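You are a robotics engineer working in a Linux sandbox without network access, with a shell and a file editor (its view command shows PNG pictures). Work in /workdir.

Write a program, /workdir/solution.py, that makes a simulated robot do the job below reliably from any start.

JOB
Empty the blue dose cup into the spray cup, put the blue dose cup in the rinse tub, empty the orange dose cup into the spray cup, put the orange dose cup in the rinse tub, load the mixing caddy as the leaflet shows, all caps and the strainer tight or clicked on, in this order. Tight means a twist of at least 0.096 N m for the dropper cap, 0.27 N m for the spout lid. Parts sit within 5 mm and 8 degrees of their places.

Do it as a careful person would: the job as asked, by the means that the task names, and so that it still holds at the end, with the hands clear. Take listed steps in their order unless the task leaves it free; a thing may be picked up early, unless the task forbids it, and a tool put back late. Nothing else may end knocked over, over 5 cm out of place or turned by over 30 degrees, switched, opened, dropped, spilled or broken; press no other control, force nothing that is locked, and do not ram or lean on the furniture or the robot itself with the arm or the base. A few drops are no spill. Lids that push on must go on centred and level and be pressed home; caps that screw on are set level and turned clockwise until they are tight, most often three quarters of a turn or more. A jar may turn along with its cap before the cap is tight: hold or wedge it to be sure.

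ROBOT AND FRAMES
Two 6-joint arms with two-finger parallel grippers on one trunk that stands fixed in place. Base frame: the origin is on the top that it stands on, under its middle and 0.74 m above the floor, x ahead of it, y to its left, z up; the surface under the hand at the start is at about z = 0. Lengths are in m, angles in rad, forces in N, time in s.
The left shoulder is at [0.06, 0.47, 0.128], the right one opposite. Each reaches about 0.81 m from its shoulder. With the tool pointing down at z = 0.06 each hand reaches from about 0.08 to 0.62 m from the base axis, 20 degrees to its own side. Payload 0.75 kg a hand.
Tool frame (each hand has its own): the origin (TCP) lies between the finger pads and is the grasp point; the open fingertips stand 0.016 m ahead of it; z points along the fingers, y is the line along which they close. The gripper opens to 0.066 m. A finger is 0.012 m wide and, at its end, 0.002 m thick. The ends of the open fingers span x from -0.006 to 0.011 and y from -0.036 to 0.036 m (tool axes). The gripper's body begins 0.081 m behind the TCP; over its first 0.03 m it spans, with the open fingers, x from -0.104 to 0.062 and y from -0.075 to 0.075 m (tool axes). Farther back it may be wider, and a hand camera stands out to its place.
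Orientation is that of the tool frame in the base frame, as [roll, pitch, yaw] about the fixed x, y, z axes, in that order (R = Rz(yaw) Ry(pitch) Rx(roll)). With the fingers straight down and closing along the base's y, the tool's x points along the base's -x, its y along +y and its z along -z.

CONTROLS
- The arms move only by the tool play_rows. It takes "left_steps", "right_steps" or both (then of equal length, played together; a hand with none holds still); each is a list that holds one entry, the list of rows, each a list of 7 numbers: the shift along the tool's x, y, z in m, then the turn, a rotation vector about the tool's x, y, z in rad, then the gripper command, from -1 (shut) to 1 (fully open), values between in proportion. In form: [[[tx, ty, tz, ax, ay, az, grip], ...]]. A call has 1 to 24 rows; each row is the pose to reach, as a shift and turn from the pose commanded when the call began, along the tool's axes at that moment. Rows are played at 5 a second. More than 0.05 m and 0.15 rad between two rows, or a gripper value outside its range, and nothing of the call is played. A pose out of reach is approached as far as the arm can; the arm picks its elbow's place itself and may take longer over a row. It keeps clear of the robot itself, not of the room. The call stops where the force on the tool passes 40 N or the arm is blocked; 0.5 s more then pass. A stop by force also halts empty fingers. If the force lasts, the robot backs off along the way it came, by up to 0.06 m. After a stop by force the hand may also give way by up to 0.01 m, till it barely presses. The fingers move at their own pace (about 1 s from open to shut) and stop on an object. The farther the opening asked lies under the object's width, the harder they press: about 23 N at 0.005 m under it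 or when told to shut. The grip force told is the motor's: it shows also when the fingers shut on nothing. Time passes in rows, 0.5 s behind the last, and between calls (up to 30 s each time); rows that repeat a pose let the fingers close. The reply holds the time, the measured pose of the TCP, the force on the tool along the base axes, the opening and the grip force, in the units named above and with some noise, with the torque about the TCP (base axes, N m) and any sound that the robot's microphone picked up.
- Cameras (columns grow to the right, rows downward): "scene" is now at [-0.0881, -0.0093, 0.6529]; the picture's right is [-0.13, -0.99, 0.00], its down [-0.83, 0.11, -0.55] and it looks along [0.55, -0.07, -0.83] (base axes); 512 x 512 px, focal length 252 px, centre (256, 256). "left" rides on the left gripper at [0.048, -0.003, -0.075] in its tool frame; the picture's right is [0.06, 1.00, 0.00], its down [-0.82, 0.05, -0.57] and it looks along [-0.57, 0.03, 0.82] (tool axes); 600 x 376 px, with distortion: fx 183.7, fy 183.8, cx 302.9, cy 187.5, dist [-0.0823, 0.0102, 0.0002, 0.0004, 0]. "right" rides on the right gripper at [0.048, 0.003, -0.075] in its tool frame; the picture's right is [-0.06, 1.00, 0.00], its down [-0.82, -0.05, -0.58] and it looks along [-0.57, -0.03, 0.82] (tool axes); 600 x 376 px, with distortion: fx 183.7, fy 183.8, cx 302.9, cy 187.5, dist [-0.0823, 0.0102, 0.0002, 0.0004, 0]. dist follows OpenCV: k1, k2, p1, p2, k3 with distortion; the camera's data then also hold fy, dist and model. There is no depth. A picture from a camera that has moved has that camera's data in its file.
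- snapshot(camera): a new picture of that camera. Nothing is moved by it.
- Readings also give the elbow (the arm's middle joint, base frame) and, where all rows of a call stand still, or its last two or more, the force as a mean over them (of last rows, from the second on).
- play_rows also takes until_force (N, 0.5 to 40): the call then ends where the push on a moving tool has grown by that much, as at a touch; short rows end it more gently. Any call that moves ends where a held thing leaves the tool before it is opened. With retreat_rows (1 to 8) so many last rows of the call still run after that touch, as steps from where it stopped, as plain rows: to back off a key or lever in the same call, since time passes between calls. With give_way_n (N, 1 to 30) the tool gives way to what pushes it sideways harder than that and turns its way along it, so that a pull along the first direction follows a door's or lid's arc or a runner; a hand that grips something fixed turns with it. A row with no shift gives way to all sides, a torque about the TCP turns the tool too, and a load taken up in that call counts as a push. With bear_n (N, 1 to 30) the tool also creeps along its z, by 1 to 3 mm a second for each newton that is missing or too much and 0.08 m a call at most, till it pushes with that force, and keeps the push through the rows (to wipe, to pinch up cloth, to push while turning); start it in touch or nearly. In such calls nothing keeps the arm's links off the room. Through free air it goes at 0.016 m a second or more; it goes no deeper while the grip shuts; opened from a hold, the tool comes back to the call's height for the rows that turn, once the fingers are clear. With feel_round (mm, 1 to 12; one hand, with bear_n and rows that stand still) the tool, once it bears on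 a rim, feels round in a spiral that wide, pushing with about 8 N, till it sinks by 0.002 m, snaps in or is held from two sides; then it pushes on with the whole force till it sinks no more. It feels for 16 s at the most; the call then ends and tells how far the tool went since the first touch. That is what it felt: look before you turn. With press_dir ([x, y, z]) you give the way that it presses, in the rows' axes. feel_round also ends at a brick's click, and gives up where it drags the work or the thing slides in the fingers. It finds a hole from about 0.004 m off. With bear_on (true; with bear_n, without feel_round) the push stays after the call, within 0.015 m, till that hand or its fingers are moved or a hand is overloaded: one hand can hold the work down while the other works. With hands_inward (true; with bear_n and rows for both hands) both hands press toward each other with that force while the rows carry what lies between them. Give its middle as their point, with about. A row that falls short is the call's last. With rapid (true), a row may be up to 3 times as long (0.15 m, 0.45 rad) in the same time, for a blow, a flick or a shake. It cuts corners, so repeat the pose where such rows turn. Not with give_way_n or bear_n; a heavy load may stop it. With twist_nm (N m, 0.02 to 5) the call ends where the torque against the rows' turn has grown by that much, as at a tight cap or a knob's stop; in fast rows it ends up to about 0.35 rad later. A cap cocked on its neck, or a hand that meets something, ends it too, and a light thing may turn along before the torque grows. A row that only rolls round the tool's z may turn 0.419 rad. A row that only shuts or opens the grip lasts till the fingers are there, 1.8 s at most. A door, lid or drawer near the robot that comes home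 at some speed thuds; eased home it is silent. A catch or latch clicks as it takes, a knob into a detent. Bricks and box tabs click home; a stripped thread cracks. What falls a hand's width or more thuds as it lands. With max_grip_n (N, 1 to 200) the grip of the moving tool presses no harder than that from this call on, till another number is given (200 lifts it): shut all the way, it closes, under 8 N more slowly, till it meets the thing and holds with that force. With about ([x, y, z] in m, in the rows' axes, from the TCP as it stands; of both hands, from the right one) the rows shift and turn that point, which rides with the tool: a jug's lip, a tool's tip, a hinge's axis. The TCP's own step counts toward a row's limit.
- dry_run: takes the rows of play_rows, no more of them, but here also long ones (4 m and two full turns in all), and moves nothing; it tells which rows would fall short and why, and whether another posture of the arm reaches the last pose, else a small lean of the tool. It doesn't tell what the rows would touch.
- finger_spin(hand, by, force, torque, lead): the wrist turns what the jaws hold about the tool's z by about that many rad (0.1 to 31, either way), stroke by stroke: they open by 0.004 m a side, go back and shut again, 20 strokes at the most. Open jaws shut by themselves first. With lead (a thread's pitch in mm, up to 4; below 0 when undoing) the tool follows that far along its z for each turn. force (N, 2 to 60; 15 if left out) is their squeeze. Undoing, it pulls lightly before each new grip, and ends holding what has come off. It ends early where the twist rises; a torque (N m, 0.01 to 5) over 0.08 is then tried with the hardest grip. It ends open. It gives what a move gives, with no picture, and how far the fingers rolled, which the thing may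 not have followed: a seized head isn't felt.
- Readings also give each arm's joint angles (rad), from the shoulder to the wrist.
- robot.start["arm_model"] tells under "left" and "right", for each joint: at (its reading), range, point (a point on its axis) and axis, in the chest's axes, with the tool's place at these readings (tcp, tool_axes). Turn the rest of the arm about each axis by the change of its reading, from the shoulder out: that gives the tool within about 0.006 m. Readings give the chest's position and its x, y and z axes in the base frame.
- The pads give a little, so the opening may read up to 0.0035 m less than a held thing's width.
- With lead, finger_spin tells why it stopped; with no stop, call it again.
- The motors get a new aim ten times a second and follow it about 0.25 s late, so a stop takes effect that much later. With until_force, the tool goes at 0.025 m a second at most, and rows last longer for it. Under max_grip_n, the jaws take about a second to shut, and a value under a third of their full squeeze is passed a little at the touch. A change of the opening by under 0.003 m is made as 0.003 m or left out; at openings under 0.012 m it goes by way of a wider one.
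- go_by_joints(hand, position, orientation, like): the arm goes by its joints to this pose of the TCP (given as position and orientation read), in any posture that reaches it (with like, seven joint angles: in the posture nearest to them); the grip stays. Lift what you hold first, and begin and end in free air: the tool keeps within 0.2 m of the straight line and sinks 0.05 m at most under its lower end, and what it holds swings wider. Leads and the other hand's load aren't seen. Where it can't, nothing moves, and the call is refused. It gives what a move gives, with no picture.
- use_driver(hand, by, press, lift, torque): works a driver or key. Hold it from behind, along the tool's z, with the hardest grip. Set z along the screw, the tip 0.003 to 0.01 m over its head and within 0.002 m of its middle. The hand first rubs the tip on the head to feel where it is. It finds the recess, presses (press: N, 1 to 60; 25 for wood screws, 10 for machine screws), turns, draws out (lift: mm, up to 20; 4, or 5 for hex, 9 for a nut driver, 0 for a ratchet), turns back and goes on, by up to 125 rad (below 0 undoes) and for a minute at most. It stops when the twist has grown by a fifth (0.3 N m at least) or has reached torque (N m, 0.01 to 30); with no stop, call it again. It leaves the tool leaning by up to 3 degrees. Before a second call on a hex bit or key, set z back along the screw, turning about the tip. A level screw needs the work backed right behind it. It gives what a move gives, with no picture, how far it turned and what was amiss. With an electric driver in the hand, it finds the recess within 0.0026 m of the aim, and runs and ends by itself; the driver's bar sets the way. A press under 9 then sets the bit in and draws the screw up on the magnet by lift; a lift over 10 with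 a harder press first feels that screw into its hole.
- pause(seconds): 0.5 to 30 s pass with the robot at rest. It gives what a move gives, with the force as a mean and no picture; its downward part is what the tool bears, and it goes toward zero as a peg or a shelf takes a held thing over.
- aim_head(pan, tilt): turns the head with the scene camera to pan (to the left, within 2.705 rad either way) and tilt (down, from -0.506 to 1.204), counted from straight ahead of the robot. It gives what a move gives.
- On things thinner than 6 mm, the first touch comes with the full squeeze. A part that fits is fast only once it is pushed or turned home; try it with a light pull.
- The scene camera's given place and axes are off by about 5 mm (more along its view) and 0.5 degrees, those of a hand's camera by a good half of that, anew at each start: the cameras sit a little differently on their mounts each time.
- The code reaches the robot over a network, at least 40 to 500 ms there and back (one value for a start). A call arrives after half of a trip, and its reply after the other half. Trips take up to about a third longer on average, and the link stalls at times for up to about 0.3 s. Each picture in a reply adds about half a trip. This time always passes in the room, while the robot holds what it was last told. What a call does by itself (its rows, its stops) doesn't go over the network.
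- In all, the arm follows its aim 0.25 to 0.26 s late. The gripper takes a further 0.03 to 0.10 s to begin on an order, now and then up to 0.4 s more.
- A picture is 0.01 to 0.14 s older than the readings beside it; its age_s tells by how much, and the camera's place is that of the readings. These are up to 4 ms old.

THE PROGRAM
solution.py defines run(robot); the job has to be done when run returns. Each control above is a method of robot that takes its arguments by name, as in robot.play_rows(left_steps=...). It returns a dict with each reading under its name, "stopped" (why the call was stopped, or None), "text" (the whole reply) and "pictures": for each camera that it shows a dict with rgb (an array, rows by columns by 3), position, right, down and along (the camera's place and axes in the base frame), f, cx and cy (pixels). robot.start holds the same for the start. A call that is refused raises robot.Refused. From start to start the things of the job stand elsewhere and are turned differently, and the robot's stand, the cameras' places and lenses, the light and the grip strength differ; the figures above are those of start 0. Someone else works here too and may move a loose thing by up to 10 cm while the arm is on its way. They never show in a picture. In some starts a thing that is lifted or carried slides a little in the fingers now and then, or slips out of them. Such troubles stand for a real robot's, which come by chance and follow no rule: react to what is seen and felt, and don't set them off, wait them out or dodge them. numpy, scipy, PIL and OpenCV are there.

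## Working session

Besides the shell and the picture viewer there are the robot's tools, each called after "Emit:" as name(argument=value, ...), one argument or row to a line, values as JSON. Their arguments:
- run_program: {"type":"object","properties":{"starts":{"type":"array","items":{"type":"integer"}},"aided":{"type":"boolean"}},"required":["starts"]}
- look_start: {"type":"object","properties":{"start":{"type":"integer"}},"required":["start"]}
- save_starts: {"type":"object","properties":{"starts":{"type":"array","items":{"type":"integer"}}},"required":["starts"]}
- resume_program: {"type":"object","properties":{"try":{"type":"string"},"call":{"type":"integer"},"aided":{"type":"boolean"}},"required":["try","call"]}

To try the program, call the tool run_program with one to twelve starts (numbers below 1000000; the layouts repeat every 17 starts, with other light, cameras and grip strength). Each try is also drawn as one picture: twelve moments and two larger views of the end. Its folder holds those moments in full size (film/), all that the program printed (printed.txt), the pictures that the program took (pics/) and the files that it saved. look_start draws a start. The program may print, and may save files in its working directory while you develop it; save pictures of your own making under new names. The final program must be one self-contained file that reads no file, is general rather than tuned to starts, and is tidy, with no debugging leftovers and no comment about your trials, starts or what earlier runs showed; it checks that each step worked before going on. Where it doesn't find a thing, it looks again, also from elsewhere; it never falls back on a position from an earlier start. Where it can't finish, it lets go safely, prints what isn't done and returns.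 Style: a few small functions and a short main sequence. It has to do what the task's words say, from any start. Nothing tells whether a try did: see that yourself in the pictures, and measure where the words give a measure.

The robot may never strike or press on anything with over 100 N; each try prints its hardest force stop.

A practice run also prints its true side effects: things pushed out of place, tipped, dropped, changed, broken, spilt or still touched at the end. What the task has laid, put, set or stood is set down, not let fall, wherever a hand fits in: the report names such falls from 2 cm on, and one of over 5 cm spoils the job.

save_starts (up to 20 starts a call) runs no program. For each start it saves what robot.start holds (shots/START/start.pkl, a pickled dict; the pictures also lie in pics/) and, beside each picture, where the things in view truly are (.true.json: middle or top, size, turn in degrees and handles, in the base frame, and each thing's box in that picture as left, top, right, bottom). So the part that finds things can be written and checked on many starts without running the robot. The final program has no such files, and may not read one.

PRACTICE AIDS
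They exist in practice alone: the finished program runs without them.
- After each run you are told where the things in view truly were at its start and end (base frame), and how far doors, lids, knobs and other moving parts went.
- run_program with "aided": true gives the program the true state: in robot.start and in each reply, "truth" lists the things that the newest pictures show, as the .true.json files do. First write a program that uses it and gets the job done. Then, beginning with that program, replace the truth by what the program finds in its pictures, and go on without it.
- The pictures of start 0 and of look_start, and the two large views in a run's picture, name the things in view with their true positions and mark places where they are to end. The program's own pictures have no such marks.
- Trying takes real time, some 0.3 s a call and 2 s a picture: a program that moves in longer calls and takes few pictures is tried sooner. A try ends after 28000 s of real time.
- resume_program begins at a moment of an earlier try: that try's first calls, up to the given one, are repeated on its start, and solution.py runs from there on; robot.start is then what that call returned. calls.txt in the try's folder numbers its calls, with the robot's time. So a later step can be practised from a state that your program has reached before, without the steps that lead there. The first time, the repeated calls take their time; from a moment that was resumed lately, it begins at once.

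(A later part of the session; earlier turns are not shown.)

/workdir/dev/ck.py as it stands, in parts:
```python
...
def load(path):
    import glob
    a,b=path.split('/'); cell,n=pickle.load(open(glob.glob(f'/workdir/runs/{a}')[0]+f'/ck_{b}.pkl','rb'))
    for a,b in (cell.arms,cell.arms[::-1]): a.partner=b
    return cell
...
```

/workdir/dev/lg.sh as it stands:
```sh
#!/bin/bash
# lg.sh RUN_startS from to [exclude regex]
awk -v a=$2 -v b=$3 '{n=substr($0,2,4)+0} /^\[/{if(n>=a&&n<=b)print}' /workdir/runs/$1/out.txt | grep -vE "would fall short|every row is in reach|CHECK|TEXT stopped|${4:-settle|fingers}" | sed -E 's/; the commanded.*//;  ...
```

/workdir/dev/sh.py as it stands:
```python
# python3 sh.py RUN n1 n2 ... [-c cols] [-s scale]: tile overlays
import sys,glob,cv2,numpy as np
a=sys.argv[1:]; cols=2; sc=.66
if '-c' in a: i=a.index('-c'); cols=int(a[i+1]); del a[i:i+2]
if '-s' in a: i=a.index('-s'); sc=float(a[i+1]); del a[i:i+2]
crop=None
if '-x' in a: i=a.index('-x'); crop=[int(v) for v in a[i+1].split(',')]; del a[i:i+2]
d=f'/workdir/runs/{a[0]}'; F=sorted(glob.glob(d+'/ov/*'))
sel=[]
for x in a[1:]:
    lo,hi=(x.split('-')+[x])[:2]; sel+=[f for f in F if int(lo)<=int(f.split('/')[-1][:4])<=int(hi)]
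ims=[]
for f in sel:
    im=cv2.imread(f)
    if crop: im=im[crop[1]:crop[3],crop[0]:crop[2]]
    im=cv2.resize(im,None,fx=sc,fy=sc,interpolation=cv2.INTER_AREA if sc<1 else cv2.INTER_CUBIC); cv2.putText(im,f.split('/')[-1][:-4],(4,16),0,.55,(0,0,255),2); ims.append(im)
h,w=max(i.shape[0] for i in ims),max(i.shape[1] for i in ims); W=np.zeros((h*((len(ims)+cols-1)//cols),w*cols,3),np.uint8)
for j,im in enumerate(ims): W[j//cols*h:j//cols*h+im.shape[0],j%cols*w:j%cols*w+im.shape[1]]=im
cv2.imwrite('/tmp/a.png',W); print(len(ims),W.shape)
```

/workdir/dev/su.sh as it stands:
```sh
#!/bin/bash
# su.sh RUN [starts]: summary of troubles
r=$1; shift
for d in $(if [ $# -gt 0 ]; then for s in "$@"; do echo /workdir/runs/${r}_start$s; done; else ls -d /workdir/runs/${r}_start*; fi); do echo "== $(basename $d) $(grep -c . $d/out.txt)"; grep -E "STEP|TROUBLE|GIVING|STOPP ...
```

```bash
cd /workdir/dev; grep -E "caddy:[0-9]+\(([2-9]|[1-9][0-9])\.|reconsidered caddy|INSPECTED caddy|STEP" ../runs/042_start34/out.txt | cut -c1-150 | head -50; grep -h hollowness ../runs/042_start*/out.txt | awk '{print $NF}' | sort -n | tr '\n' ' '
```

```text
[  98]       look left dtool [ 0.2 -0.3  0.7] caddy:97(29.1,0.2)
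[ 104] STEP 0 empty the blue dose cup real 351
[ 137] STEP 1 put the blue dose cup in the rinse tub real 525
[ 147] STEP 2 empty the orange dose cup real 543
[ 173] STEP 3 put the orange dose cup in the rinse tub real 633
[ 185] STEP 4 put the reducer in the caddy real 654
[ 220] STEP 5 put the gloss in the caddy real 691
[ 248] STEP 6 put the paint in the caddy real 737
[ 281] STEP 7 screw the orange cap on the reducer real 783
[ 420] STEP 8 keep the reducer in the caddy real 1065
[ 426] STEP 9 screw the blue cap on the gloss real 1078
[ 551] STEP 10 keep the gloss in the caddy real 1352
[ 556] STEP 11 screw the black cap on the paint real 1363
[ 691] STEP 12 keep the paint in the caddy real 1691
[ 728] STEP 13 put the spray cup in the caddy real 1764
[ 771] STEP 14 screw the spout lid on the spray cup real 1831
[ 899] STEP 15 keep the spray cup in the caddy real 2094
[ 909] STEP 16 click the strainer in real 2115
[ 978] STEP 17 click the dust cap on real 2229
[1038] STEP 18 keep the reducer in the caddy real 2318
[1044] STEP 19 keep the gloss in the caddy real 2333
[1049] STEP 20 keep the paint in the caddy real 2348
[1054] STEP 21 keep the spray cup in the caddy real 2359
[1059] STEP 22 keep the blue dose cup in the rinse tub real 2372
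[1064] STEP 23 keep the orange dose cup in the rinse tub real 2383
-0.17 -0.17 -0.11 -0.09 -0.08 -0.07 -0.06 -0.06 -0.06 -0.06 -0.05 -0.05 -0.05 -0.05 -0.05 -0.04 -0.04 -0.04 -0.04 -0.04 -0.04 -0.04 -0.04 -0.03 -0.02 -0.02 -0.02 -0.02 -0.02 -0.01 -0.01 -0.01 -0.01 -0.01 -0.01 -0.01 -0.01 -0.01 -0.00 -0.00 0.00 0.00 0.01 0.01 0.02 0.02 0.02 0.02 0.03 0.03 0.04 0.42 0.48 0.72 0.75 
```

```bash
cd /workdir/dev; W=200 ./lg.sh 042_start34 84 106; python3 sh.py 042_start34 88-102 -c 3 -s .66; python3 - <<'E'
import pickle,numpy as np
L=pickle.load(open('/workdir/runs/042_start34/log.pkl','rb')); last=None
for i,(n,k,r) in enumerate(L):
    for t in r.get('truth') or []:
        if isinstance(t,dict) and 'caddy' in t.get('name','') and 'inside' not in t['name']:
            c=t.get('centre',t.get('top'))
            if last is None or np.abs(np.array(c)-last).max()>.0025: print(i,t['name'],c,t.get('yaw')); last=np.array(c)
E
```

```text
[ 84] look left 
[ 86] look left caddy:14 strai:74(1.7,0.9)
[ 86] -> 0.922
[ 86] INSPECTED spray cup 0.92 agree 0.92 rate 0.71 [-4.8 -1.1 -0.3]
[ 86] find blue dose cup
[ 86] inspect blue dose cup
[ 88] look left caddy:11
[ 90] look left caddy:12
[ 90] -> 0.829
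[ 90] INSPECTED blue dose cup 0.83 agree 0.83 rate 0.75 [-4.7 -1.7 0.1]
[ 90] find dust cap
[ 90] inspect dust cap
[ 92] look left 
[ 94] look left bot_boa:47 bla_cap:0
[ 94] -> 0.8784
[ 94] INSPECTED dust cap 0.88 agree 0.88 rate 0.95 [-6. -3. -0.2]
[ 94] find_open_end dust cap
[ 96] look left bla_cap:0 dus_cap:82
[ 96] hollowness -0.03
[ 96] find spout lid
[ 96] inspect spout lid
[ 98] look left caddy:97(29.1,0.2)
[ 100] look left 
[ 100] -> 0.935
[ 100] INSPECTED spout lid 0.94 agree 0.94 rate 0.49 [-3.8 -1.3 -0.7]
[ 100] find orange dose cup
[ 100] inspect orange dose cup
[ 102] look left 
[ 104] look left 
[ 104] -> 0.8689
[ 104] INSPECTED orange dose cup 0.87 agree 0.87 rate 0.81 [-6.4 -3.7 0. ]
[ 104] FOUND caddy:[ 0.359 -0.122 0.016],0 cup_boa:[0.341 0.152 0.004],0 bot_boa:[ 0.342 -0.34 0.004],0 rin_tub:[0.325 0.353 0.011],0 leafl:[ 0.652 -0.099 0.133],0 reduc:[ 0.465 -0.338 0.082],0 gloss:
[ 104] GAPS reduc:[-6.6 0.1 -0.4],0/0.0 gloss:[-6.1 0.4 -0.2],0/0.1 paint:[-6.4 1.4 0.5],0/0.0 spr_cup:[-4.8 -1.3 -0.2],11/10.5 blu_dos:[-4.7 -1.5 -0. ],0/0.6 ora_dos:[-6.4 -3.7 0. ],0/0.2 spo_lid:[-3
[ 104] STEP 0 empty the blue dose cup real 351
[ 104] find black cap
[ 105] inspect black cap
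8 (1116, 1782, 3)
0 mixing caddy [0.336, -0.1, 0.016] -90.0
71 mixing caddy [0.354, -0.124, 0.016] -90.0
```

View /tmp/a.png

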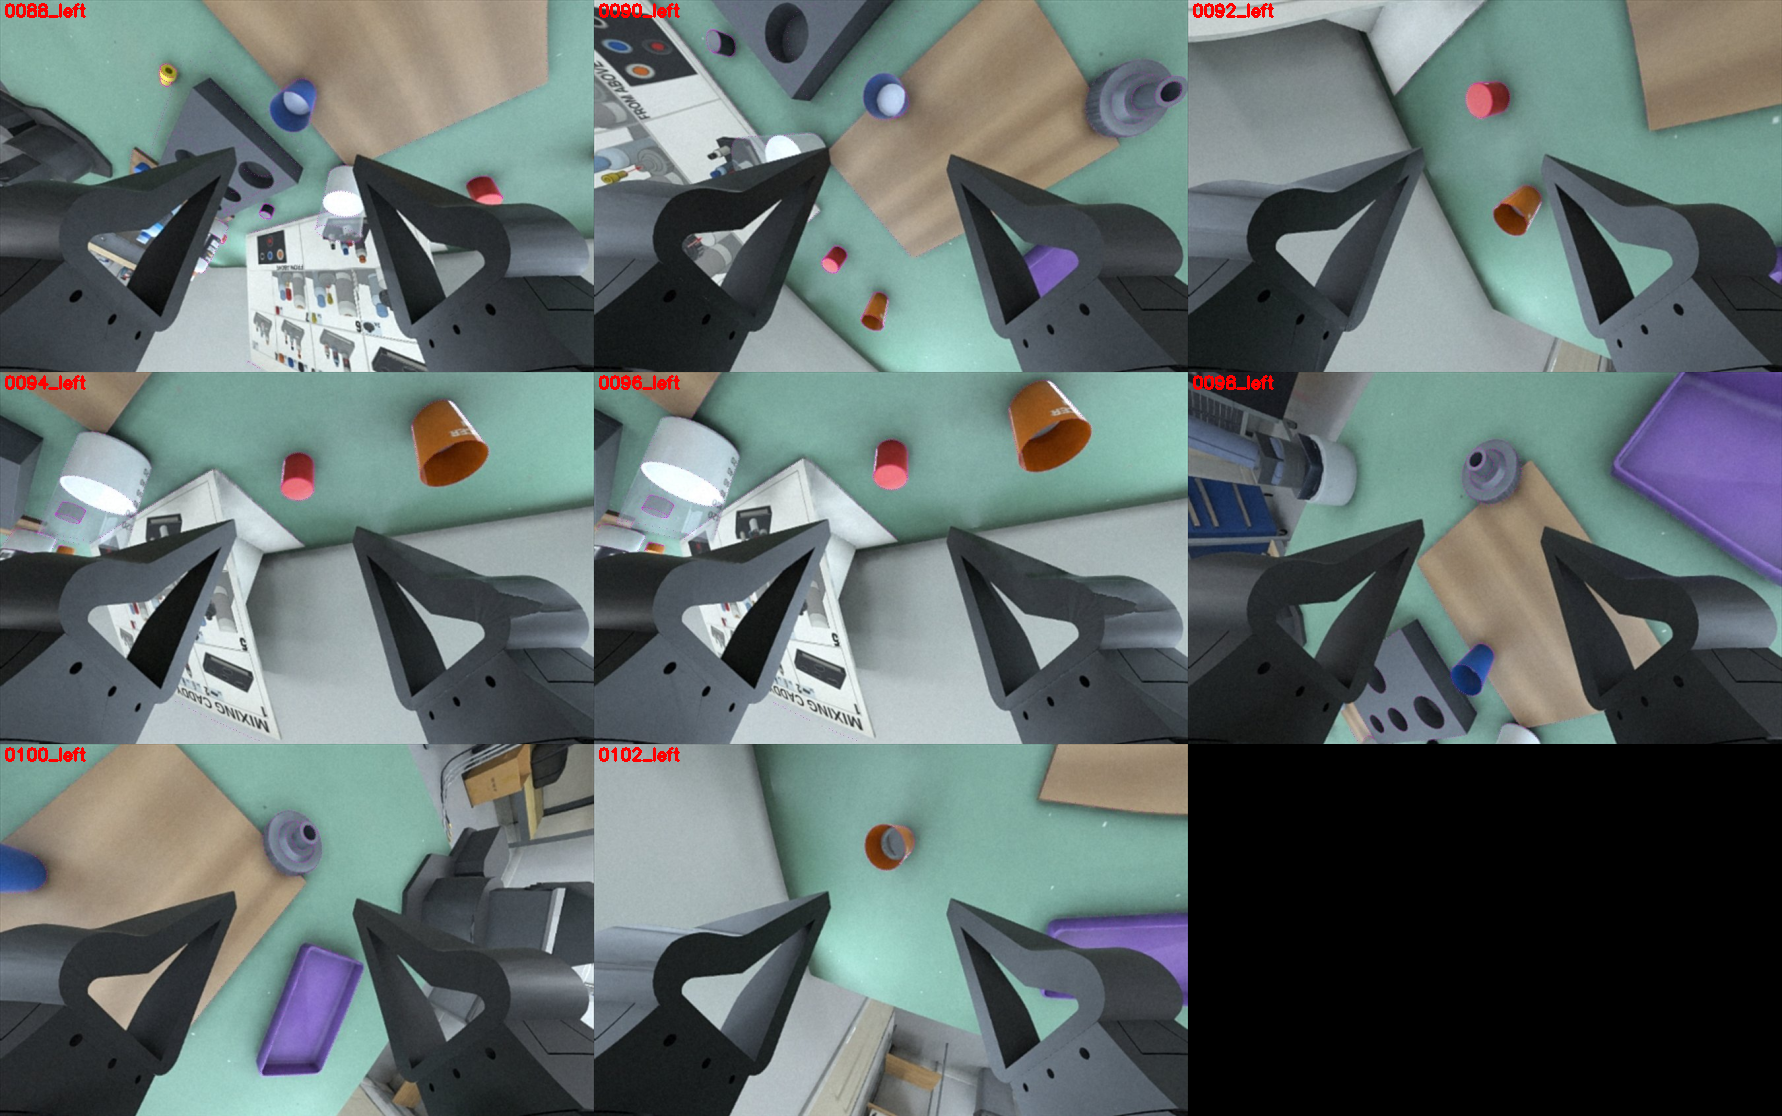

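Emit:
run_program(
  starts=[38,36,40,39,30,45,46,48,49,50,27,19],
  aided=true,
)

```text
start 38: the program ran to its end; ended at 2263 s after 1001 calls; force stops 0; side effects: none; picture: runs/043_start38/film.png
truly, at the start (base frame, m): blue dose cup middle [0.256, 0.176, 0.03], turned 156.0 degrees; spray cup middle [0.458, -0.158, 0.041], turned -89.0 degrees; rinse tub inside top [0.291, 0.334, 0.004], turned -77.0 degrees; orange dose cup middle [0.41, 0.139, 0.03], turned 28.0 degrees; mixing caddy middle [0.316, -0.1, 0.016], turned -97.0 degrees; reducer dropper middle [0.457, -0.383, 0.082], turned -105.0 degrees; gloss dropper middle [0.333, -0.378, 0.067], turned -90.0 degrees; paint dropper middle [0.291, -0.455, 0.049], turned 178.0 degrees; dropper cap middle [0.423, -0.477, 0.01], turned -52.0 degrees; dropper cap middle [0.245, -0.295, 0.018], turned 90.0 degrees; dropper cap middle [0.482, -0.302, 0.013], turned -95.0 degrees; spout lid middle [0.098, 0.136, 0.017], turned 114.0 degrees; paint strainer middle [0.416, 0.07, 0.016], turned -22.0 degrees; dust cap middle [0.494, 0.211, 0.014], turned -99.0 degrees; rinse tub middle [0.291, 0.334, 0.011], turned -77.0 degrees; bottle board middle [0.336, -0.34, 0.004], turned -90.0 degrees
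truly, at the end (base frame, m): blue dose cup middle [0.327, 0.342, 0.026], turned 109.0 degrees; spray cup middle [0.28, -0.095, 0.049], turned 34.0 degrees; rinse tub inside top [0.291, 0.334, 0.004], turned -77.0 degrees; orange dose cup middle [0.258, 0.327, 0.026], turned -86.0 degrees; mixing caddy middle [0.316, -0.1, 0.016], turned -97.0 degrees; reducer dropper middle [0.364, -0.025, 0.082], turned -62.0 degrees; gloss dropper middle [0.353, -0.111, 0.067], turned -56.0 degrees; paint dropper middle [0.345, -0.186, 0.057], turned -150.0 degrees; dropper cap middle [0.364, -0.025, 0.15], turned 169.0 degrees; dropper cap middle [0.353, -0.111, 0.12], turned -75.0 degrees; dropper cap middle [0.345, -0.186, 0.099], turned -77.0 degrees; spout lid middle [0.098, 0.136, 0.017], turned 114.0 degrees; paint strainer middle [0.417, 0.073, 0.015], turned 45.0 degrees; dust cap middle [0.494, 0.211, 0.014], turned -99.0 degrees; rinse tub middle [0.291, 0.334, 0.011], turned -77.0 degrees; polishing cloth middle [0.338, -0.624, 0.017], its own corners [[0.346, -0.633, 0.001], [0.391, -0.539, 0.001], [0.364, -0.552, 0.034], [0.264, -0.756, 0.001]], 26% lying open
GIVING UP at 13 the spray cup does not sit right
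real 2040 cpu 230 calls 998

start 36: the program ran to its end; ended at 2361 s after 1009 calls; force stops 0; side effects: none; picture: runs/043_start36/film.png
truly, at the start (base frame, m): blue dose cup middle [0.054, 0.195, 0.022], turned -156.0 degrees; spray cup middle [0.468, 0.14, 0.041], turned 172.0 degrees; rinse tub inside top [0.276, 0.488, 0.004], turned -99.0 degrees; orange dose cup middle [0.222, 0.389, 0.03], turned -73.0 degrees; mixing caddy middle [0.329, 0.049, 0.016], turned -89.0 degrees; reducer dropper middle [0.53, -0.218, 0.074], turned 100.0 degrees; gloss dropper middle [0.346, -0.229, 0.067], turned -95.0 degrees; paint dropper middle [0.149, -0.335, 0.049], turned 109.0 degrees; dropper cap middle [0.562, -0.292, 0.01], turned 20.0 degrees; dropper cap middle [0.266, -0.138, 0.018], turned 85.0 degrees; dropper cap middle [0.454, -0.036, 0.01], turned 149.0 degrees; spout lid middle [0.145, -0.001, 0.017], turned 0.0 degrees; paint strainer middle [0.489, 0.303, 0.007], turned 63.0 degrees; dust cap middle [0.362, 0.37, 0.022], turned -151.0 degrees; polishing cloth middle [0.338, -0.474, 0.017], its own corners [[0.346, -0.483, 0.001], [0.391, -0.389, 0.001], [0.364, -0.402, 0.034], [0.264, -0.606, 0.001]], 26% lying open; cup board middle [0.336, 0.3, 0.004], turned -90.0 degrees
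truly, at the end (base frame, m): blue dose cup middle [0.313, 0.484, 0.026], turned -114.0 degrees; spray cup middle [0.291, 0.048, 0.049], turned 154.0 degrees; rinse tub inside top [0.276, 0.488, 0.004], turned -99.0 degrees; orange dose cup middle [0.241, 0.493, 0.026], turned -49.0 degrees; mixing caddy middle [0.33, 0.049, 0.016], turned -89.0 degrees; reducer dropper middle [0.368, 0.128, 0.082], turned -171.0 degrees; gloss dropper middle [0.368, 0.044, 0.067], turned -65.0 degrees; paint dropper middle [0.37, -0.032, 0.057], turned 101.0 degrees; dropper cap middle [0.368, 0.128, 0.15], turned -157.0 degrees; dropper cap middle [0.368, 0.044, 0.12], turned 25.0 degrees; dropper cap middle [0.37, -0.032, 0.099], turned -27.0 degrees; spout lid middle [0.291, 0.048, 0.097], turned 30.0 degrees; dust cap middle [0.291, 0.048, 0.114], turned 168.0 degrees; polishing cloth middle [0.338, -0.474, 0.017], its own corners [[0.346, -0.483, 0.001], [0.391, -0.389, 0.001], [0.364, -0.402, 0.034], [0.264, -0.606, 0.001]], 26% lying open; rinse tub middle [0.276, 0.488, 0.011], turned -99.0 degrees; cup board middle [0.336, 0.3, 0.004], turned -90.0 degrees
DONE 24
real 2153 cpu 202 calls 1009

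start 40: the program ran to its end; ended at 2591 s after 1189 calls; force stops 0; side effects: none; picture: runs/043_start40/film.png
truly, at the start (base frame, m): blue dose cup middle [0.492, 0.224, 0.022], turned 177.0 degrees; spray cup middle [0.252, 0.128, 0.049], turned 71.0 degrees; rinse tub inside top [0.288, 0.386, 0.004], turned -101.0 degrees; orange dose cup middle [0.466, 0.339, 0.022], turned 6.0 degrees; mixing caddy middle [0.336, -0.05, 0.016], turned -90.0 degrees; reducer dropper middle [0.568, -0.334, 0.025], turned 93.0 degrees; gloss dropper middle [0.333, -0.328, 0.067], turned -90.0 degrees; paint dropper middle [0.133, -0.346, 0.018], turned 91.0 degrees; dropper cap middle [0.381, -0.267, 0.018], turned 168.0 degrees; dropper cap middle [0.245, -0.245, 0.018], turned 90.0 degrees; dropper cap middle [0.465, -0.094, 0.01], turned -177.0 degrees; spout lid middle [0.153, 0.199, 0.021], turned -4.0 degrees; paint strainer middle [0.26, 0.276, 0.015], turned -112.0 degrees; dust cap middle [0.304, 0.28, 0.022], turned -84.0 degrees; polishing cloth middle [0.338, -0.574, 0.017], its own corners [[0.346, -0.583, 0.001], [0.391, -0.489, 0.001], [0.364, -0.502, 0.034], [0.264, -0.706, 0.001]], 26% lying open; cup board middle [0.307, 0.204, 0.004], turned -95.0 degrees
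truly, at the end (base frame, m): blue dose cup middle [0.323, 0.379, 0.026], turned 68.0 degrees; spray cup middle [0.297, -0.048, 0.049], turned 88.0 degrees; rinse tub inside top [0.288, 0.386, 0.004], turned -101.0 degrees; orange dose cup middle [0.255, 0.392, 0.026], turned 68.0 degrees; mixing caddy middle [0.336, -0.05, 0.016], turned -90.0 degrees; reducer dropper middle [0.374, 0.03, 0.082], turned -127.0 degrees; gloss dropper middle [0.373, -0.055, 0.067], turned -67.0 degrees; paint dropper middle [0.374, -0.129, 0.057], turned 92.0 degrees; dropper cap middle [0.374, 0.03, 0.15], turned 140.0 degrees; dropper cap middle [0.373, -0.055, 0.12], turned -67.0 degrees; dropper cap middle [0.374, -0.129, 0.099], turned -53.0 degrees; spout lid middle [0.297, -0.048, 0.097], turned -50.0 degrees; dust cap middle [0.297, -0.048, 0.114], turned -139.0 degrees; rinse tub middle [0.288, 0.386, 0.011], turned -101.0 degrees; polishing cloth middle [0.338, -0.574, 0.017], its own corners [[0.346, -0.583, 0.001], [0.391, -0.489, 0.001], [0.364, -0.502, 0.034], [0.264, -0.706, 0.001]], 26% lying open; bottle board middle [0.336, -0.29, 0.004], turned -90.0 degrees
DONE 24
real 2311 cpu 267 calls 1189

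start 39: the program ran to its end; ended at 2471 s after 1110 calls; force stops 0; side effects: none; picture: runs/043_start39/film.png
truly, at the start (base frame, m): blue dose cup middle [0.536, 0.324, 0.022], turned 68.0 degrees; spray cup middle [0.196, 0.014, 0.041], turned -21.0 degrees; rinse tub inside top [0.303, 0.438, 0.004], turned -85.0 degrees; orange dose cup middle [0.436, 0.225, 0.03], turned 19.0 degrees; mixing caddy middle [0.336, 0.0, 0.016], turned -90.0 degrees; reducer dropper middle [0.094, -0.103, 0.074], turned -43.0 degrees; gloss dropper middle [0.333, -0.278, 0.067], turned -90.0 degrees; paint dropper middle [0.104, -0.321, 0.049], turned -3.0 degrees; dropper cap middle [0.452, -0.124, 0.01], turned 53.0 degrees; dropper cap middle [0.245, -0.195, 0.018], turned 90.0 degrees; dropper cap middle [0.312, -0.206, 0.018], turned -49.0 degrees; spout lid middle [0.446, 0.303, 0.025], turned -166.0 degrees; paint strainer middle [0.182, 0.37, 0.007], turned 176.0 degrees; dust cap middle [0.337, 0.37, 0.014], turned 0.0 degrees; polishing cloth middle [0.338, -0.524, 0.017], its own corners [[0.346, -0.533, 0.001], [0.391, -0.439, 0.001], [0.364, -0.452, 0.034], [0.264, -0.656, 0.001]], 26% lying open; cup board middle [0.336, 0.25, 0.004], turned -90.0 degrees
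truly, at the end (base frame, m): blue dose cup middle [0.339, 0.441, 0.026], turned -42.0 degrees; spray cup middle [0.298, 0.001, 0.049], turned 0.0 degrees; rinse tub inside top [0.303, 0.438, 0.004], turned -85.0 degrees; orange dose cup middle [0.269, 0.437, 0.026], turned 39.0 degrees; mixing caddy middle [0.335, 0.0, 0.016], turned -90.0 degrees; reducer dropper middle [0.374, 0.081, 0.082], turned 12.0 degrees; gloss dropper middle [0.372, -0.004, 0.067], turned -70.0 degrees; paint dropper middle [0.373, -0.08, 0.057], turned -14.0 degrees; dropper cap middle [0.374, 0.081, 0.15], turned 174.0 degrees; dropper cap middle [0.372, -0.004, 0.12], turned -66.0 degrees; dropper cap middle [0.373, -0.08, 0.099], turned 145.0 degrees; spout lid middle [0.298, 0.001, 0.097], turned 161.0 degrees; dust cap middle [0.298, 0.002, 0.115], turned -4.0 degrees; polishing cloth middle [0.338, -0.524, 0.017], its own corners [[0.346, -0.533, 0.001], [0.391, -0.439, 0.001], [0.364, -0.452, 0.034], [0.264, -0.656, 0.001]], 26% lying open; rinse tub middle [0.303, 0.438, 0.011], turned -85.0 degrees; cup board middle [0.336, 0.25, 0.004], turned -90.0 degrees
DONE 24
real 2140 cpu 186 calls 1110

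start 30: the program ran to its end; ended at 739 s after 275 calls; force stops 0; side effects: none; picture: runs/043_start30/film.png
truly, at the start (base frame, m): blue dose cup middle [0.325, 0.273, 0.03], turned 38.0 degrees; spray cup middle [0.164, 0.168, 0.041], turned 179.0 degrees; rinse tub inside top [0.283, 0.386, 0.004], turned -83.0 degrees; orange dose cup middle [0.464, 0.099, 0.022], turned 124.0 degrees; mixing caddy middle [0.333, -0.054, 0.016], turned -88.0 degrees; reducer dropper middle [0.455, -0.495, 0.026], turned -179.0 degrees; gloss dropper middle [0.333, -0.328, 0.067], turned -90.0 degrees; paint dropper middle [0.206, -0.43, 0.049], turned 150.0 degrees; dropper cap middle [0.503, -0.32, 0.01], turned 65.0 degrees; dropper cap middle [0.245, -0.245, 0.018], turned 90.0 degrees; dropper cap middle [0.169, -0.137, 0.01], turned -106.0 degrees; spout lid middle [0.407, 0.203, 0.025], turned -5.0 degrees; paint strainer middle [0.516, 0.3, 0.007], turned 89.0 degrees; dust cap middle [0.203, -0.035, 0.014], turned -92.0 degrees; cup board middle [0.316, 0.192, 0.004], turned -91.0 degrees; rinse tub middle [0.283, 0.386, 0.011], turned -83.0 degrees
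truly, at the end (base frame, m): blue dose cup middle [0.325, 0.273, 0.03], turned 38.0 degrees; spray cup middle [0.164, 0.168, 0.041], turned 179.0 degrees; rinse tub inside top [0.283, 0.386, 0.004], turned -83.0 degrees; orange dose cup middle [0.464, 0.099, 0.022], turned 124.0 degrees; mixing caddy middle [0.333, -0.054, 0.016], turned -88.0 degrees; reducer dropper middle [0.456, -0.497, 0.025], turned -179.0 degrees; gloss dropper middle [0.333, -0.328, 0.067], turned -90.0 degrees; paint dropper middle [0.206, -0.43, 0.049], turned 150.0 degrees; dropper cap middle [0.503, -0.32, 0.01], turned 65.0 degrees; dropper cap middle [0.245, -0.245, 0.018], turned 90.0 degrees; dropper cap middle [0.169, -0.137, 0.01], turned -106.0 degrees; spout lid middle [0.407, 0.203, 0.025], turned -5.0 degrees; paint strainer middle [0.516, 0.3, 0.007], turned 89.0 degrees; dust cap middle [0.203, -0.035, 0.014], turned -92.0 degrees; rinse tub middle [0.283, 0.386, 0.011], turned -83.0 degrees; polishing cloth middle [0.338, -0.574, 0.017], its own corners [[0.346, -0.583, 0.001], [0.391, -0.489, 0.001], [0.364, -0.502, 0.034], [0.264, -0.706, 0.001]], 26% lying open
GIVING UP at 0 no clear way for the right arm
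real 719 cpu 147 calls 275

start 45: the program ran to its end; ended at 2228 s after 985 calls; force stops 0; side effects: none; picture: runs/043_start45/film.png
truly, at the start (base frame, m): blue dose cup middle [0.443, 0.248, 0.03], turned 162.0 degrees; spray cup middle [0.535, 0.338, 0.041], turned -111.0 degrees; rinse tub inside top [0.28, 0.426, 0.004], turned -78.0 degrees; orange dose cup middle [0.152, 0.289, 0.022], turned 1.0 degrees; mixing caddy middle [0.34, -0.008, 0.016], turned -90.0 degrees; reducer dropper middle [0.451, -0.307, 0.082], turned 175.0 degrees; gloss dropper middle [0.329, -0.282, 0.067], turned -90.0 degrees; paint dropper middle [0.268, -0.343, 0.049], turned -97.0 degrees; dropper cap middle [0.463, -0.212, 0.015], turned 29.0 degrees; dropper cap middle [0.241, -0.199, 0.018], turned 90.0 degrees; dropper cap middle [0.392, -0.177, 0.018], turned -91.0 degrees; spout lid middle [0.274, 0.23, 0.025], turned 145.0 degrees; paint strainer middle [0.164, 0.218, 0.007], turned 154.0 degrees; dust cap middle [0.188, 0.067, 0.014], turned -157.0 degrees; polishing cloth middle [0.338, -0.524, 0.017], its own corners [[0.346, -0.533, 0.001], [0.391, -0.439, 0.001], [0.364, -0.452, 0.034], [0.264, -0.656, 0.001]], 26% lying open; cup board middle [0.324, 0.257, 0.004], turned -90.0 degrees
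truly, at the end (base frame, m): blue dose cup middle [0.314, 0.433, 0.026], turned -94.0 degrees; spray cup middle [0.304, -0.01, 0.049], turned -147.0 degrees; rinse tub inside top [0.28, 0.426, 0.004], turned -78.0 degrees; orange dose cup middle [0.245, 0.418, 0.026], turned 82.0 degrees; mixing caddy middle [0.342, -0.009, 0.016], turned -90.0 degrees; reducer dropper middle [0.379, 0.072, 0.082], turned -147.0 degrees; gloss dropper middle [0.379, -0.015, 0.067], turned -65.0 degrees; paint dropper middle [0.38, -0.09, 0.057], turned -79.0 degrees; dropper cap middle [0.379, 0.072, 0.15], turned -120.0 degrees; dropper cap middle [0.379, -0.015, 0.12], turned -141.0 degrees; dropper cap middle [0.38, -0.09, 0.099], turned 100.0 degrees; spout lid middle [0.304, -0.01, 0.097], turned 146.0 degrees; dust cap middle [0.304, -0.01, 0.114], turned -167.0 degrees; rinse tub middle [0.28, 0.426, 0.011], turned -78.0 degrees; polishing cloth middle [0.338, -0.524, 0.017], its own corners [[0.346, -0.533, 0.001], [0.391, -0.439, 0.001], [0.364, -0.452, 0.034], [0.264, -0.656, 0.001]], 26% lying open; cup board middle [0.324, 0.257, 0.004], turned -90.0 degrees
DONE 24
real 1958 cpu 190 calls 985

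start 46: the program ran to its end; ended at 2644 s after 1104 calls; force stops 0; side effects: none; picture: runs/043_start46/film.png
truly, at the start (base frame, m): blue dose cup middle [0.561, 0.27, 0.022], turned 44.0 degrees; spray cup middle [0.26, 0.204, 0.049], turned 8.0 degrees; rinse tub inside top [0.297, 0.338, 0.004], turned -109.0 degrees; orange dose cup middle [0.316, 0.089, 0.03], turned -114.0 degrees; mixing caddy middle [0.349, -0.106, 0.016], turned -88.0 degrees; reducer dropper middle [0.56, -0.353, 0.026], turned 77.0 degrees; gloss dropper middle [0.333, -0.378, 0.067], turned -90.0 degrees; paint dropper middle [0.368, -0.469, 0.049], turned -111.0 degrees; dropper cap middle [0.465, -0.439, 0.01], turned -180.0 degrees; dropper cap middle [0.245, -0.295, 0.018], turned 90.0 degrees; dropper cap middle [0.472, 0.02, 0.01], turned -132.0 degrees; spout lid middle [0.451, 0.179, 0.025], turned 41.0 degrees; paint strainer middle [0.229, 0.039, 0.007], turned 140.0 degrees; dust cap middle [0.474, -0.066, 0.014], turned -34.0 degrees; cup board middle [0.336, 0.15, 0.004], turned -90.0 degrees; rinse tub middle [0.297, 0.338, 0.011], turned -109.0 degrees
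truly, at the end (base frame, m): blue dose cup middle [0.332, 0.325, 0.026], turned -107.0 degrees; spray cup middle [0.31, -0.107, 0.049], turned 34.0 degrees; rinse tub inside top [0.297, 0.338, 0.004], turned -109.0 degrees; orange dose cup middle [0.265, 0.348, 0.026], turned -9.0 degrees; mixing caddy middle [0.348, -0.106, 0.016], turned -88.0 degrees; reducer dropper middle [0.385, -0.026, 0.082], turned -27.0 degrees; gloss dropper middle [0.385, -0.109, 0.067], turned -60.0 degrees; paint dropper middle [0.388, -0.184, 0.057], turned -61.0 degrees; dropper cap middle [0.385, -0.026, 0.15], turned 59.0 degrees; dropper cap middle [0.385, -0.109, 0.12], turned -85.0 degrees; dropper cap middle [0.388, -0.184, 0.099], turned 29.0 degrees; spout lid middle [0.31, -0.107, 0.097], turned -27.0 degrees; dust cap middle [0.31, -0.107, 0.114], turned -3.0 degrees; rinse tub middle [0.297, 0.338, 0.011], turned -109.0 degrees; polishing cloth middle [0.338, -0.624, 0.017], its own corners [[0.346, -0.633, 0.001], [0.391, -0.539, 0.001], [0.364, -0.552, 0.034], [0.264, -0.756, 0.001]], 26% lying open; bottle board middle [0.336, -0.34, 0.004], turned -90.0 degrees
DONE 24
real 2292 cpu 227 calls 1098

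start 48: the program ran to its end; ended at 2704 s after 1147 calls; force stops 0; side effects: none; picture: runs/043_start48/film.png
truly, at the start (base frame, m): blue dose cup middle [0.067, 0.088, 0.022], turned -71.0 degrees; spray cup middle [0.283, 0.134, 0.049], turned 77.0 degrees; rinse tub inside top [0.301, 0.335, 0.004], turned -79.0 degrees; orange dose cup middle [0.405, 0.12, 0.03], turned -112.0 degrees; mixing caddy middle [0.336, -0.1, 0.016], turned -90.0 degrees; reducer dropper middle [0.466, -0.168, 0.074], turned -2.0 degrees; gloss dropper middle [0.333, -0.378, 0.067], turned -90.0 degrees; paint dropper middle [0.371, -0.465, 0.049], turned 8.0 degrees; dropper cap middle [0.378, -0.264, 0.018], turned 116.0 degrees; dropper cap middle [0.245, -0.295, 0.018], turned 90.0 degrees; dropper cap middle [0.525, -0.337, 0.01], turned -4.0 degrees; spout lid middle [0.561, 0.208, 0.017], turned 1.0 degrees; paint strainer middle [0.338, 0.118, 0.015], turned 146.0 degrees; dust cap middle [0.402, 0.184, 0.022], turned 149.0 degrees; cup board middle [0.336, 0.15, 0.004], turned -90.0 degrees; polishing cloth middle [0.338, -0.624, 0.017], its own corners [[0.346, -0.633, 0.001], [0.391, -0.539, 0.001], [0.364, -0.552, 0.034], [0.264, -0.756, 0.001]], 26% lying open
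truly, at the end (base frame, m): blue dose cup middle [0.337, 0.342, 0.026], turned -64.0 degrees; spray cup middle [0.299, -0.099, 0.049], turned 31.0 degrees; rinse tub inside top [0.301, 0.335, 0.004], turned -79.0 degrees; orange dose cup middle [0.267, 0.329, 0.026], turned 142.0 degrees; mixing caddy middle [0.336, -0.1, 0.016], turned -90.0 degrees; reducer dropper middle [0.374, -0.02, 0.082], turned 25.0 degrees; gloss dropper middle [0.374, -0.104, 0.067], turned -62.0 degrees; paint dropper middle [0.374, -0.179, 0.057], turned 61.0 degrees; dropper cap middle [0.374, -0.02, 0.15], turned -52.0 degrees; dropper cap middle [0.374, -0.104, 0.12], turned -77.0 degrees; dropper cap middle [0.374, -0.179, 0.099], turned -128.0 degrees; spout lid middle [0.299, -0.099, 0.097], turned -36.0 degrees; dust cap middle [0.299, -0.099, 0.114], turned -139.0 degrees; rinse tub middle [0.301, 0.335, 0.011], turned -79.0 degrees; polishing cloth middle [0.338, -0.624, 0.017], its own corners [[0.346, -0.633, 0.001], [0.391, -0.539, 0.001], [0.364, -0.552, 0.034], [0.264, -0.756, 0.001]], 26% lying open; bottle board middle [0.336, -0.34, 0.004], turned -90.0 degrees
DONE 24
real 2282 cpu 252 calls 1134

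start 49: the program ran to its end; ended at 2280 s after 1017 calls; force stops 0; side effects: none; picture: runs/043_start49/film.png
truly, at the start (base frame, m): blue dose cup middle [0.561, 0.317, 0.022], turned -101.0 degrees; spray cup middle [0.426, 0.199, 0.049], turned -121.0 degrees; rinse tub inside top [0.286, 0.446, 0.004], turned -104.0 degrees; orange dose cup middle [0.263, 0.282, 0.03], turned 106.0 degrees; mixing caddy middle [0.336, 0.0, 0.016], turned -90.0 degrees; reducer dropper middle [0.511, -0.364, 0.074], turned 49.0 degrees; gloss dropper middle [0.333, -0.278, 0.067], turned -90.0 degrees; paint dropper middle [0.357, -0.397, 0.049], turned 13.0 degrees; dropper cap middle [0.068, -0.228, 0.01], turned 38.0 degrees; dropper cap middle [0.245, -0.195, 0.018], turned 90.0 degrees; dropper cap middle [0.202, -0.088, 0.01], turned -158.0 degrees; spout lid middle [0.19, 0.03, 0.017], turned -171.0 degrees; paint strainer middle [0.326, 0.199, 0.015], turned 73.0 degrees; dust cap middle [0.39, 0.339, 0.022], turned 21.0 degrees; polishing cloth middle [0.338, -0.524, 0.017], its own corners [[0.346, -0.533, 0.001], [0.391, -0.439, 0.001], [0.364, -0.452, 0.034], [0.264, -0.656, 0.001]], 26% lying open; cup board middle [0.318, 0.258, 0.004], turned -84.0 degrees
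truly, at the end (base frame, m): blue dose cup middle [0.322, 0.437, 0.026], turned 155.0 degrees; spray cup middle [0.3, -0.002, 0.049], turned -132.0 degrees; rinse tub inside top [0.286, 0.446, 0.004], turned -104.0 degrees; orange dose cup middle [0.253, 0.454, 0.026], turned 146.0 degrees; mixing caddy middle [0.337, -0.001, 0.016], turned -90.0 degrees; reducer dropper middle [0.374, 0.079, 0.082], turned 94.0 degrees; gloss dropper middle [0.375, -0.006, 0.067], turned -69.0 degrees; paint dropper middle [0.376, -0.082, 0.057], turned 57.0 degrees; dropper cap middle [0.374, 0.079, 0.15], turned 40.0 degrees; dropper cap middle [0.375, -0.006, 0.12], turned -64.0 degrees; dropper cap middle [0.376, -0.082, 0.099], turned -7.0 degrees; spout lid middle [0.3, -0.002, 0.097], turned -179.0 degrees; dust cap middle [0.3, -0.002, 0.114], turned -12.0 degrees; rinse tub middle [0.286, 0.446, 0.011], turned -104.0 degrees; polishing cloth middle [0.338, -0.524, 0.017], its own corners [[0.346, -0.533, 0.001], [0.391, -0.439, 0.001], [0.364, -0.452, 0.034], [0.264, -0.656, 0.001]], 26% lying open; cup board middle [0.318, 0.258, 0.004], turned -84.0 degrees
DONE 24
real 2065 cpu 189 calls 1017

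start 50: the program ran to its end; ended at 2354 s after 1040 calls; force stops 0; side effects: none; picture: runs/043_start50/film.png
truly, at the start (base frame, m): blue dose cup middle [0.632, 0.171, 0.022], turned -171.0 degrees; spray cup middle [0.484, 0.129, 0.045], turned -36.0 degrees; rinse tub inside top [0.282, 0.328, 0.004], turned -91.0 degrees; orange dose cup middle [0.117, 0.117, 0.022], turned 15.0 degrees; mixing caddy middle [0.326, -0.108, 0.016], turned -89.0 degrees; reducer dropper middle [0.508, -0.395, 0.074], turned -121.0 degrees; gloss dropper middle [0.333, -0.378, 0.067], turned -90.0 degrees; paint dropper middle [0.267, -0.474, 0.049], turned -34.0 degrees; dropper cap middle [0.378, -0.287, 0.018], turned -142.0 degrees; dropper cap middle [0.245, -0.295, 0.018], turned 90.0 degrees; dropper cap middle [0.443, 0.017, 0.01], turned -125.0 degrees; spout lid middle [0.28, 0.132, 0.025], turned -100.0 degrees; paint strainer middle [0.315, 0.256, 0.007], turned 30.0 degrees; dust cap middle [0.372, 0.167, 0.022], turned 62.0 degrees; cup board middle [0.336, 0.15, 0.004], turned -90.0 degrees; rinse tub middle [0.282, 0.328, 0.011], turned -91.0 degrees
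truly, at the end (base frame, m): blue dose cup middle [0.319, 0.327, 0.026], turned 23.0 degrees; spray cup middle [0.29, -0.109, 0.049], turned -82.0 degrees; rinse tub inside top [0.282, 0.328, 0.004], turned -91.0 degrees; orange dose cup middle [0.246, 0.328, 0.026], turned 45.0 degrees; mixing caddy middle [0.327, -0.108, 0.016], turned -89.0 degrees; reducer dropper middle [0.364, -0.026, 0.082], turned -72.0 degrees; gloss dropper middle [0.364, -0.112, 0.067], turned -67.0 degrees; paint dropper middle [0.367, -0.187, 0.057], turned 7.0 degrees; dropper cap middle [0.364, -0.026, 0.15], turned 82.0 degrees; dropper cap middle [0.364, -0.112, 0.12], turned -74.0 degrees; dropper cap middle [0.367, -0.187, 0.099], turned 38.0 degrees; spout lid middle [0.29, -0.109, 0.097], turned -102.0 degrees; dust cap middle [0.29, -0.109, 0.114], turned 152.0 degrees; rinse tub middle [0.282, 0.328, 0.011], turned -91.0 degrees; polishing cloth middle [0.338, -0.624, 0.017], its own corners [[0.346, -0.633, 0.001], [0.391, -0.539, 0.001], [0.364, -0.552, 0.034], [0.264, -0.756, 0.001]], 26% lying open; bottle board middle [0.336, -0.34, 0.004], turned -90.0 degrees
DONE 24
real 2074 cpu 215 calls 1031

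start 27: the program ran to its end; ended at 2179 s after 970 calls; force stops 0; side effects: none; picture: runs/043_start27/film.png
truly, at the start (base frame, m): blue dose cup middle [0.439, 0.059, 0.022], turned -101.0 degrees; spray cup middle [0.243, 0.152, 0.049], turned 12.0 degrees; rinse tub inside top [0.264, 0.374, 0.004], turned -92.0 degrees; orange dose cup middle [0.109, 0.166, 0.022], turned 114.0 degrees; mixing caddy middle [0.297, -0.037, 0.016], turned -88.0 degrees; reducer dropper middle [0.368, -0.299, 0.082], turned 57.0 degrees; gloss dropper middle [0.297, -0.327, 0.067], turned -94.0 degrees; paint dropper middle [0.065, -0.313, 0.049], turned 170.0 degrees; dropper cap middle [0.206, -0.303, 0.018], turned 31.0 degrees; dropper cap middle [0.215, -0.238, 0.018], turned 86.0 degrees; dropper cap middle [0.455, 0.005, 0.01], turned -14.0 degrees; spout lid middle [0.138, 0.053, 0.017], turned 76.0 degrees; paint strainer middle [0.297, 0.281, 0.015], turned 4.0 degrees; dust cap middle [0.133, 0.234, 0.018], turned -65.0 degrees; polishing cloth middle [0.288, -0.574, 0.017], its own corners [[0.296, -0.583, 0.001], [0.341, -0.489, 0.001], [0.314, -0.502, 0.034], [0.214, -0.706, 0.001]], 26% lying open; cup board middle [0.275, 0.21, 0.004], turned -85.0 degrees
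truly, at the end (base frame, m): blue dose cup middle [0.298, 0.372, 0.026], turned 126.0 degrees; spray cup middle [0.261, -0.039, 0.049], turned 50.0 degrees; rinse tub inside top [0.264, 0.374, 0.004], turned -92.0 degrees; orange dose cup middle [0.229, 0.376, 0.026], turned 178.0 degrees; mixing caddy middle [0.297, -0.038, 0.016], turned -88.0 degrees; reducer dropper middle [0.333, 0.044, 0.082], turned 89.0 degrees; gloss dropper middle [0.334, -0.042, 0.067], turned -61.0 degrees; paint dropper middle [0.337, -0.117, 0.057], turned 131.0 degrees; dropper cap middle [0.333, 0.044, 0.15], turned -67.0 degrees; dropper cap middle [0.334, -0.042, 0.12], turned -91.0 degrees; dropper cap middle [0.337, -0.117, 0.099], turned 172.0 degrees; spout lid middle [0.261, -0.039, 0.097], turned 61.0 degrees; dust cap middle [0.261, -0.039, 0.114], turned 36.0 degrees; polishing cloth middle [0.288, -0.574, 0.017], its own corners [[0.296, -0.583, 0.001], [0.341, -0.489, 0.001], [0.314, -0.502, 0.034], [0.214, -0.706, 0.001]], 26% lying open; rinse tub middle [0.264, 0.374, 0.011], turned -92.0 degrees; bottle board middle [0.303, -0.289, 0.004], turned -94.0 degrees
DONE 24
real 1948 cpu 197 calls 970

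start 19: the program ran to its end; ended at 2459 s after 1065 calls; force stops 0; side effects: none; picture: runs/043_start19/film.png
truly, at the start (base frame, m): blue dose cup middle [0.054, 0.195, 0.022], turned -156.0 degrees; spray cup middle [0.468, 0.14, 0.041], turned 172.0 degrees; rinse tub inside top [0.276, 0.488, 0.004], turned -99.0 degrees; orange dose cup middle [0.222, 0.389, 0.03], turned -73.0 degrees; mixing caddy middle [0.329, 0.049, 0.016], turned -89.0 degrees; reducer dropper middle [0.53, -0.218, 0.074], turned 100.0 degrees; gloss dropper middle [0.346, -0.229, 0.067], turned -95.0 degrees; paint dropper middle [0.149, -0.335, 0.049], turned 109.0 degrees; dropper cap middle [0.562, -0.292, 0.01], turned 20.0 degrees; dropper cap middle [0.266, -0.138, 0.018], turned 85.0 degrees; dropper cap middle [0.454, -0.036, 0.01], turned 149.0 degrees; spout lid middle [0.145, -0.001, 0.017], turned 0.0 degrees; paint strainer middle [0.489, 0.303, 0.007], turned 63.0 degrees; dust cap middle [0.362, 0.37, 0.022], turned -151.0 degrees; polishing cloth middle [0.338, -0.474, 0.017], its own corners [[0.346, -0.483, 0.001], [0.391, -0.389, 0.001], [0.364, -0.402, 0.034], [0.264, -0.606, 0.001]], 26% lying open; cup board middle [0.336, 0.3, 0.004], turned -90.0 degrees
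truly, at the end (base frame, m): blue dose cup middle [0.312, 0.483, 0.026], turned -106.0 degrees; spray cup middle [0.29, 0.049, 0.049], turned 168.0 degrees; rinse tub inside top [0.276, 0.488, 0.004], turned -99.0 degrees; orange dose cup middle [0.241, 0.494, 0.026], turned -48.0 degrees; mixing caddy middle [0.329, 0.05, 0.016], turned -89.0 degrees; reducer dropper middle [0.366, 0.131, 0.082], turned -179.0 degrees; gloss dropper middle [0.366, 0.046, 0.067], turned -78.0 degrees; paint dropper middle [0.368, -0.03, 0.057], turned 102.0 degrees; dropper cap middle [0.366, 0.131, 0.15], turned -158.0 degrees; dropper cap middle [0.366, 0.046, 0.12], turned 36.0 degrees; dropper cap middle [0.368, -0.03, 0.099], turned -14.0 degrees; spout lid middle [0.29, 0.049, 0.097], turned 21.0 degrees; dust cap middle [0.29, 0.049, 0.114], turned 162.0 degrees; polishing cloth middle [0.338, -0.474, 0.017], its own corners [[0.346, -0.483, 0.001], [0.391, -0.389, 0.001], [0.364, -0.402, 0.034], [0.264, -0.606, 0.001]], 26% lying open; rinse tub middle [0.276, 0.488, 0.011], turned -99.0 degrees; cup board middle [0.336, 0.3, 0.004], turned -90.0 degrees
DONE 24
real 2179 cpu 229 calls 1062
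```

```bash
cd /workdir/dev; ./su.sh 043 | cut -c1-140 | grep -v "STEP 23"; grep -h REFUSED ../runs/043_start*/out.txt | sed -E 's/^\[[ 0-9]*\] *//; s/[0-9.]+/N/g' | sort | uniq -c | sort -rn | head -5 | cut -c1-220;  W=150 ./lg.sh 043_start30 40 200 | head -90
```

```text
== 043_start19 816
[ 239] STEP 5 put the gloss in the caddy
   [ 251] STOPPED stopped in row 6 (right hand): the held thing left the tool
   [ 251] TROUBLE the right arm was stopped: stopped in row 6 (right hand): the held thing left the tool
   [1062] DONE
== 043_start27 767
[ 286] STEP 7 screw the orange cap on the reducer
   [ 288] TROUBLE the orange cap is not where it was
   [ 970] DONE
== 043_start30 246
   [ 189] TROUBLE the reducer is nowhere to be seen
[ 189] STEP 0 empty the blue dose cup
   [ 198] TROUBLE no clear way for the right arm
   x3
   [ 234] TROUBLE the spray cup is not where it was
   x2
   [ 260] TROUBLE no clear way for the right arm
   [ 260] GIVING UP no clear way for the right arm
== 043_start36 747
   [1009] DONE
== 043_start38 731
[ 705] STEP 13 put the spray cup in the caddy
   [ 973] TROUBLE the spray cup does not go onto its place
   [ 998] GIVING UP the spray cup does not sit right
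== 043_start39 804
   [1110] DONE
== 043_start40 892
[ 223] STEP 4 put the reducer in the caddy
   [ 254] TROUBLE the right arm cannot bring the reducer to its place
   x3
   [1189] DONE
== 043_start45 744
   [ 985] DONE
== 043_start46 822
[ 191] STEP 4 put the reducer in the caddy
   [ 207] STOPPED stopped in row 6 (right hand): the held thing left the tool
   [ 207] TROUBLE the right arm was stopped: stopped in row 6 (right hand): the held thing left the tool
   [1098] DONE
== 043_start48 885
[ 957] STEP 16 click the strainer in
   [ 965] TROUBLE the left arm cannot bring the strainer to its place
   x3
   [1134] DONE
== 043_start49 764
   [1017] DONE
== 043_start50 836
[ 856] STEP 15 keep the spray cup in the caddy
   [ 863] TROUBLE the capped spray cup is not where it was
[ 874] STEP 16 click the strainer in
   [ 882] TROUBLE the left arm cannot bring the strainer to its place
   x3
   [1031] DONE
     31 REFUSED go_by_joints right it found no way there; nothing moved
      3 REFUSED go_by_joints left it found no way there; nothing moved
[ 41] look right 
[ 43] look right 
[ 45] look right 
[ 47] find spray cup
[ 47] inspect spray cup
[ 49] look right bot_boa:100(1.0,0.1) spr_cup:83(0.6,1.3)
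[ 51] look right 
[ 51] -> 0.7849
[ 51] INSPECTED spray cup 0.78 agree 0.78 rate 0.85 [-281.8 629.9 14.8]
[ 51] find paint
[ 51] inspect paint
[ 53] look right 
[ 55] look right 
[ 55] -> 0.8246
[ 55] INSPECTED paint 0.82 agree 0.82 rate 0.69 [ 9.5 -1.3 0.4]
[ 55] find gloss
[ 55] inspect gloss
[ 57] look right blu_dos:99(1.4,0.3) ora_dos:94(1.4,0.0)
[ 59] look right 
[ 59] -> 0.8488
[ 59] INSPECTED gloss 0.85 agree 0.85 rate 0.46 [ 8.5 -0.9 -0.2]
[ 59] find orange cap
[ 59] inspect orange cap
[ 61] look right 
[ 63] look right 
[ 63] -> 0.823
[ 63] INSPECTED orange cap 0.82 agree 0.82 rate 0.95 [7.9 0.8 0.5]
[ 63] find_open_end orange cap
[ 65] look right ora_cap:84
[ 65] hollowness -0.01
[ 65] find blue cap
[ 65] inspect blue cap
[ 67] look right 
[ 70] look right 
[ 70] -> 0.9112
[ 70] INSPECTED blue cap 0.91 agree 0.91 rate 0.95 [ 8.2 -2.3 0.7]
[ 70] find_open_end blue cap
[ 72] look right blu_cap:96
[ 72] hollowness -0.06
[ 72] find black cap
[ 72] inspect black cap
[ 74] look right 
[ 76] look right 
[ 76] -> 0.8458
[ 76] INSPECTED black cap 0.85 agree 0.85 rate 0.81 [ 7.7 -3.5 0.5]
[ 76] find_open_end black cap
[ 78] look right bla_cap:92
[ 78] hollowness -0.07
[ 78] find dust cap
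[ 78] inspect dust cap
[ 80] look right 
[ 82] look right 
[ 82] -> 0.9421
[ 82] INSPECTED dust cap 0.94 agree 0.94 rate 0.95 [ 6.6 -2.7 0.4]
[ 82] find_open_end dust cap
[ 84] look right dus_cap:97
[ 84] hollowness -0.03
[ 84] find orange dose cup
[ 84] inspect orange dose cup
[ 88] look left ora_dos:93(1.4,0.1)
[ 90] look left 
[ 90] -> 0.9536
[ 90] INSPECTED orange dose cup 0.95 agree 0.95 rate 0.95 [ 4.2 -1.9 -0.2]
[ 90] find spout lid
[ 90] inspect spout lid
[ 92] look left blu_dos:89(2.2,0.4)
[ 94] look left 
[ 94] -> 0.9476
[ 94] INSPECTED spout lid 0.95 agree 0.95 rate 0.47 [ 3.7 -3.4 -0.2]
[ 94] find blue dose cup
[ 94] inspect blue dose cup
[ 96] look left 
[ 98] look left 
[ 98] -> 0.8366
[ 98] INSPECTED blue dose cup 0.84 agree 0.84 rate 0.70 [ 3.9 -4.4 -0.6]
[ 98] find strainer
[ 98] inspect strainer
[ 100] look left rin_tub:41 gloss:0
[ 102] look left 
[ 102] -> 0.953
[ 102] INSPECTED strainer 0.95 agree 0.95 rate 0.88 [ 3.3 -2.8 -0.6]
[ 102] find reducer
[ 104] tour 
[ 106] look left 
[ 109] look left 
[ 112] look left 
[ 115] look left ora_cap:18
[ 117] look left 
[ 120] look left 
[ 123] look left 
```

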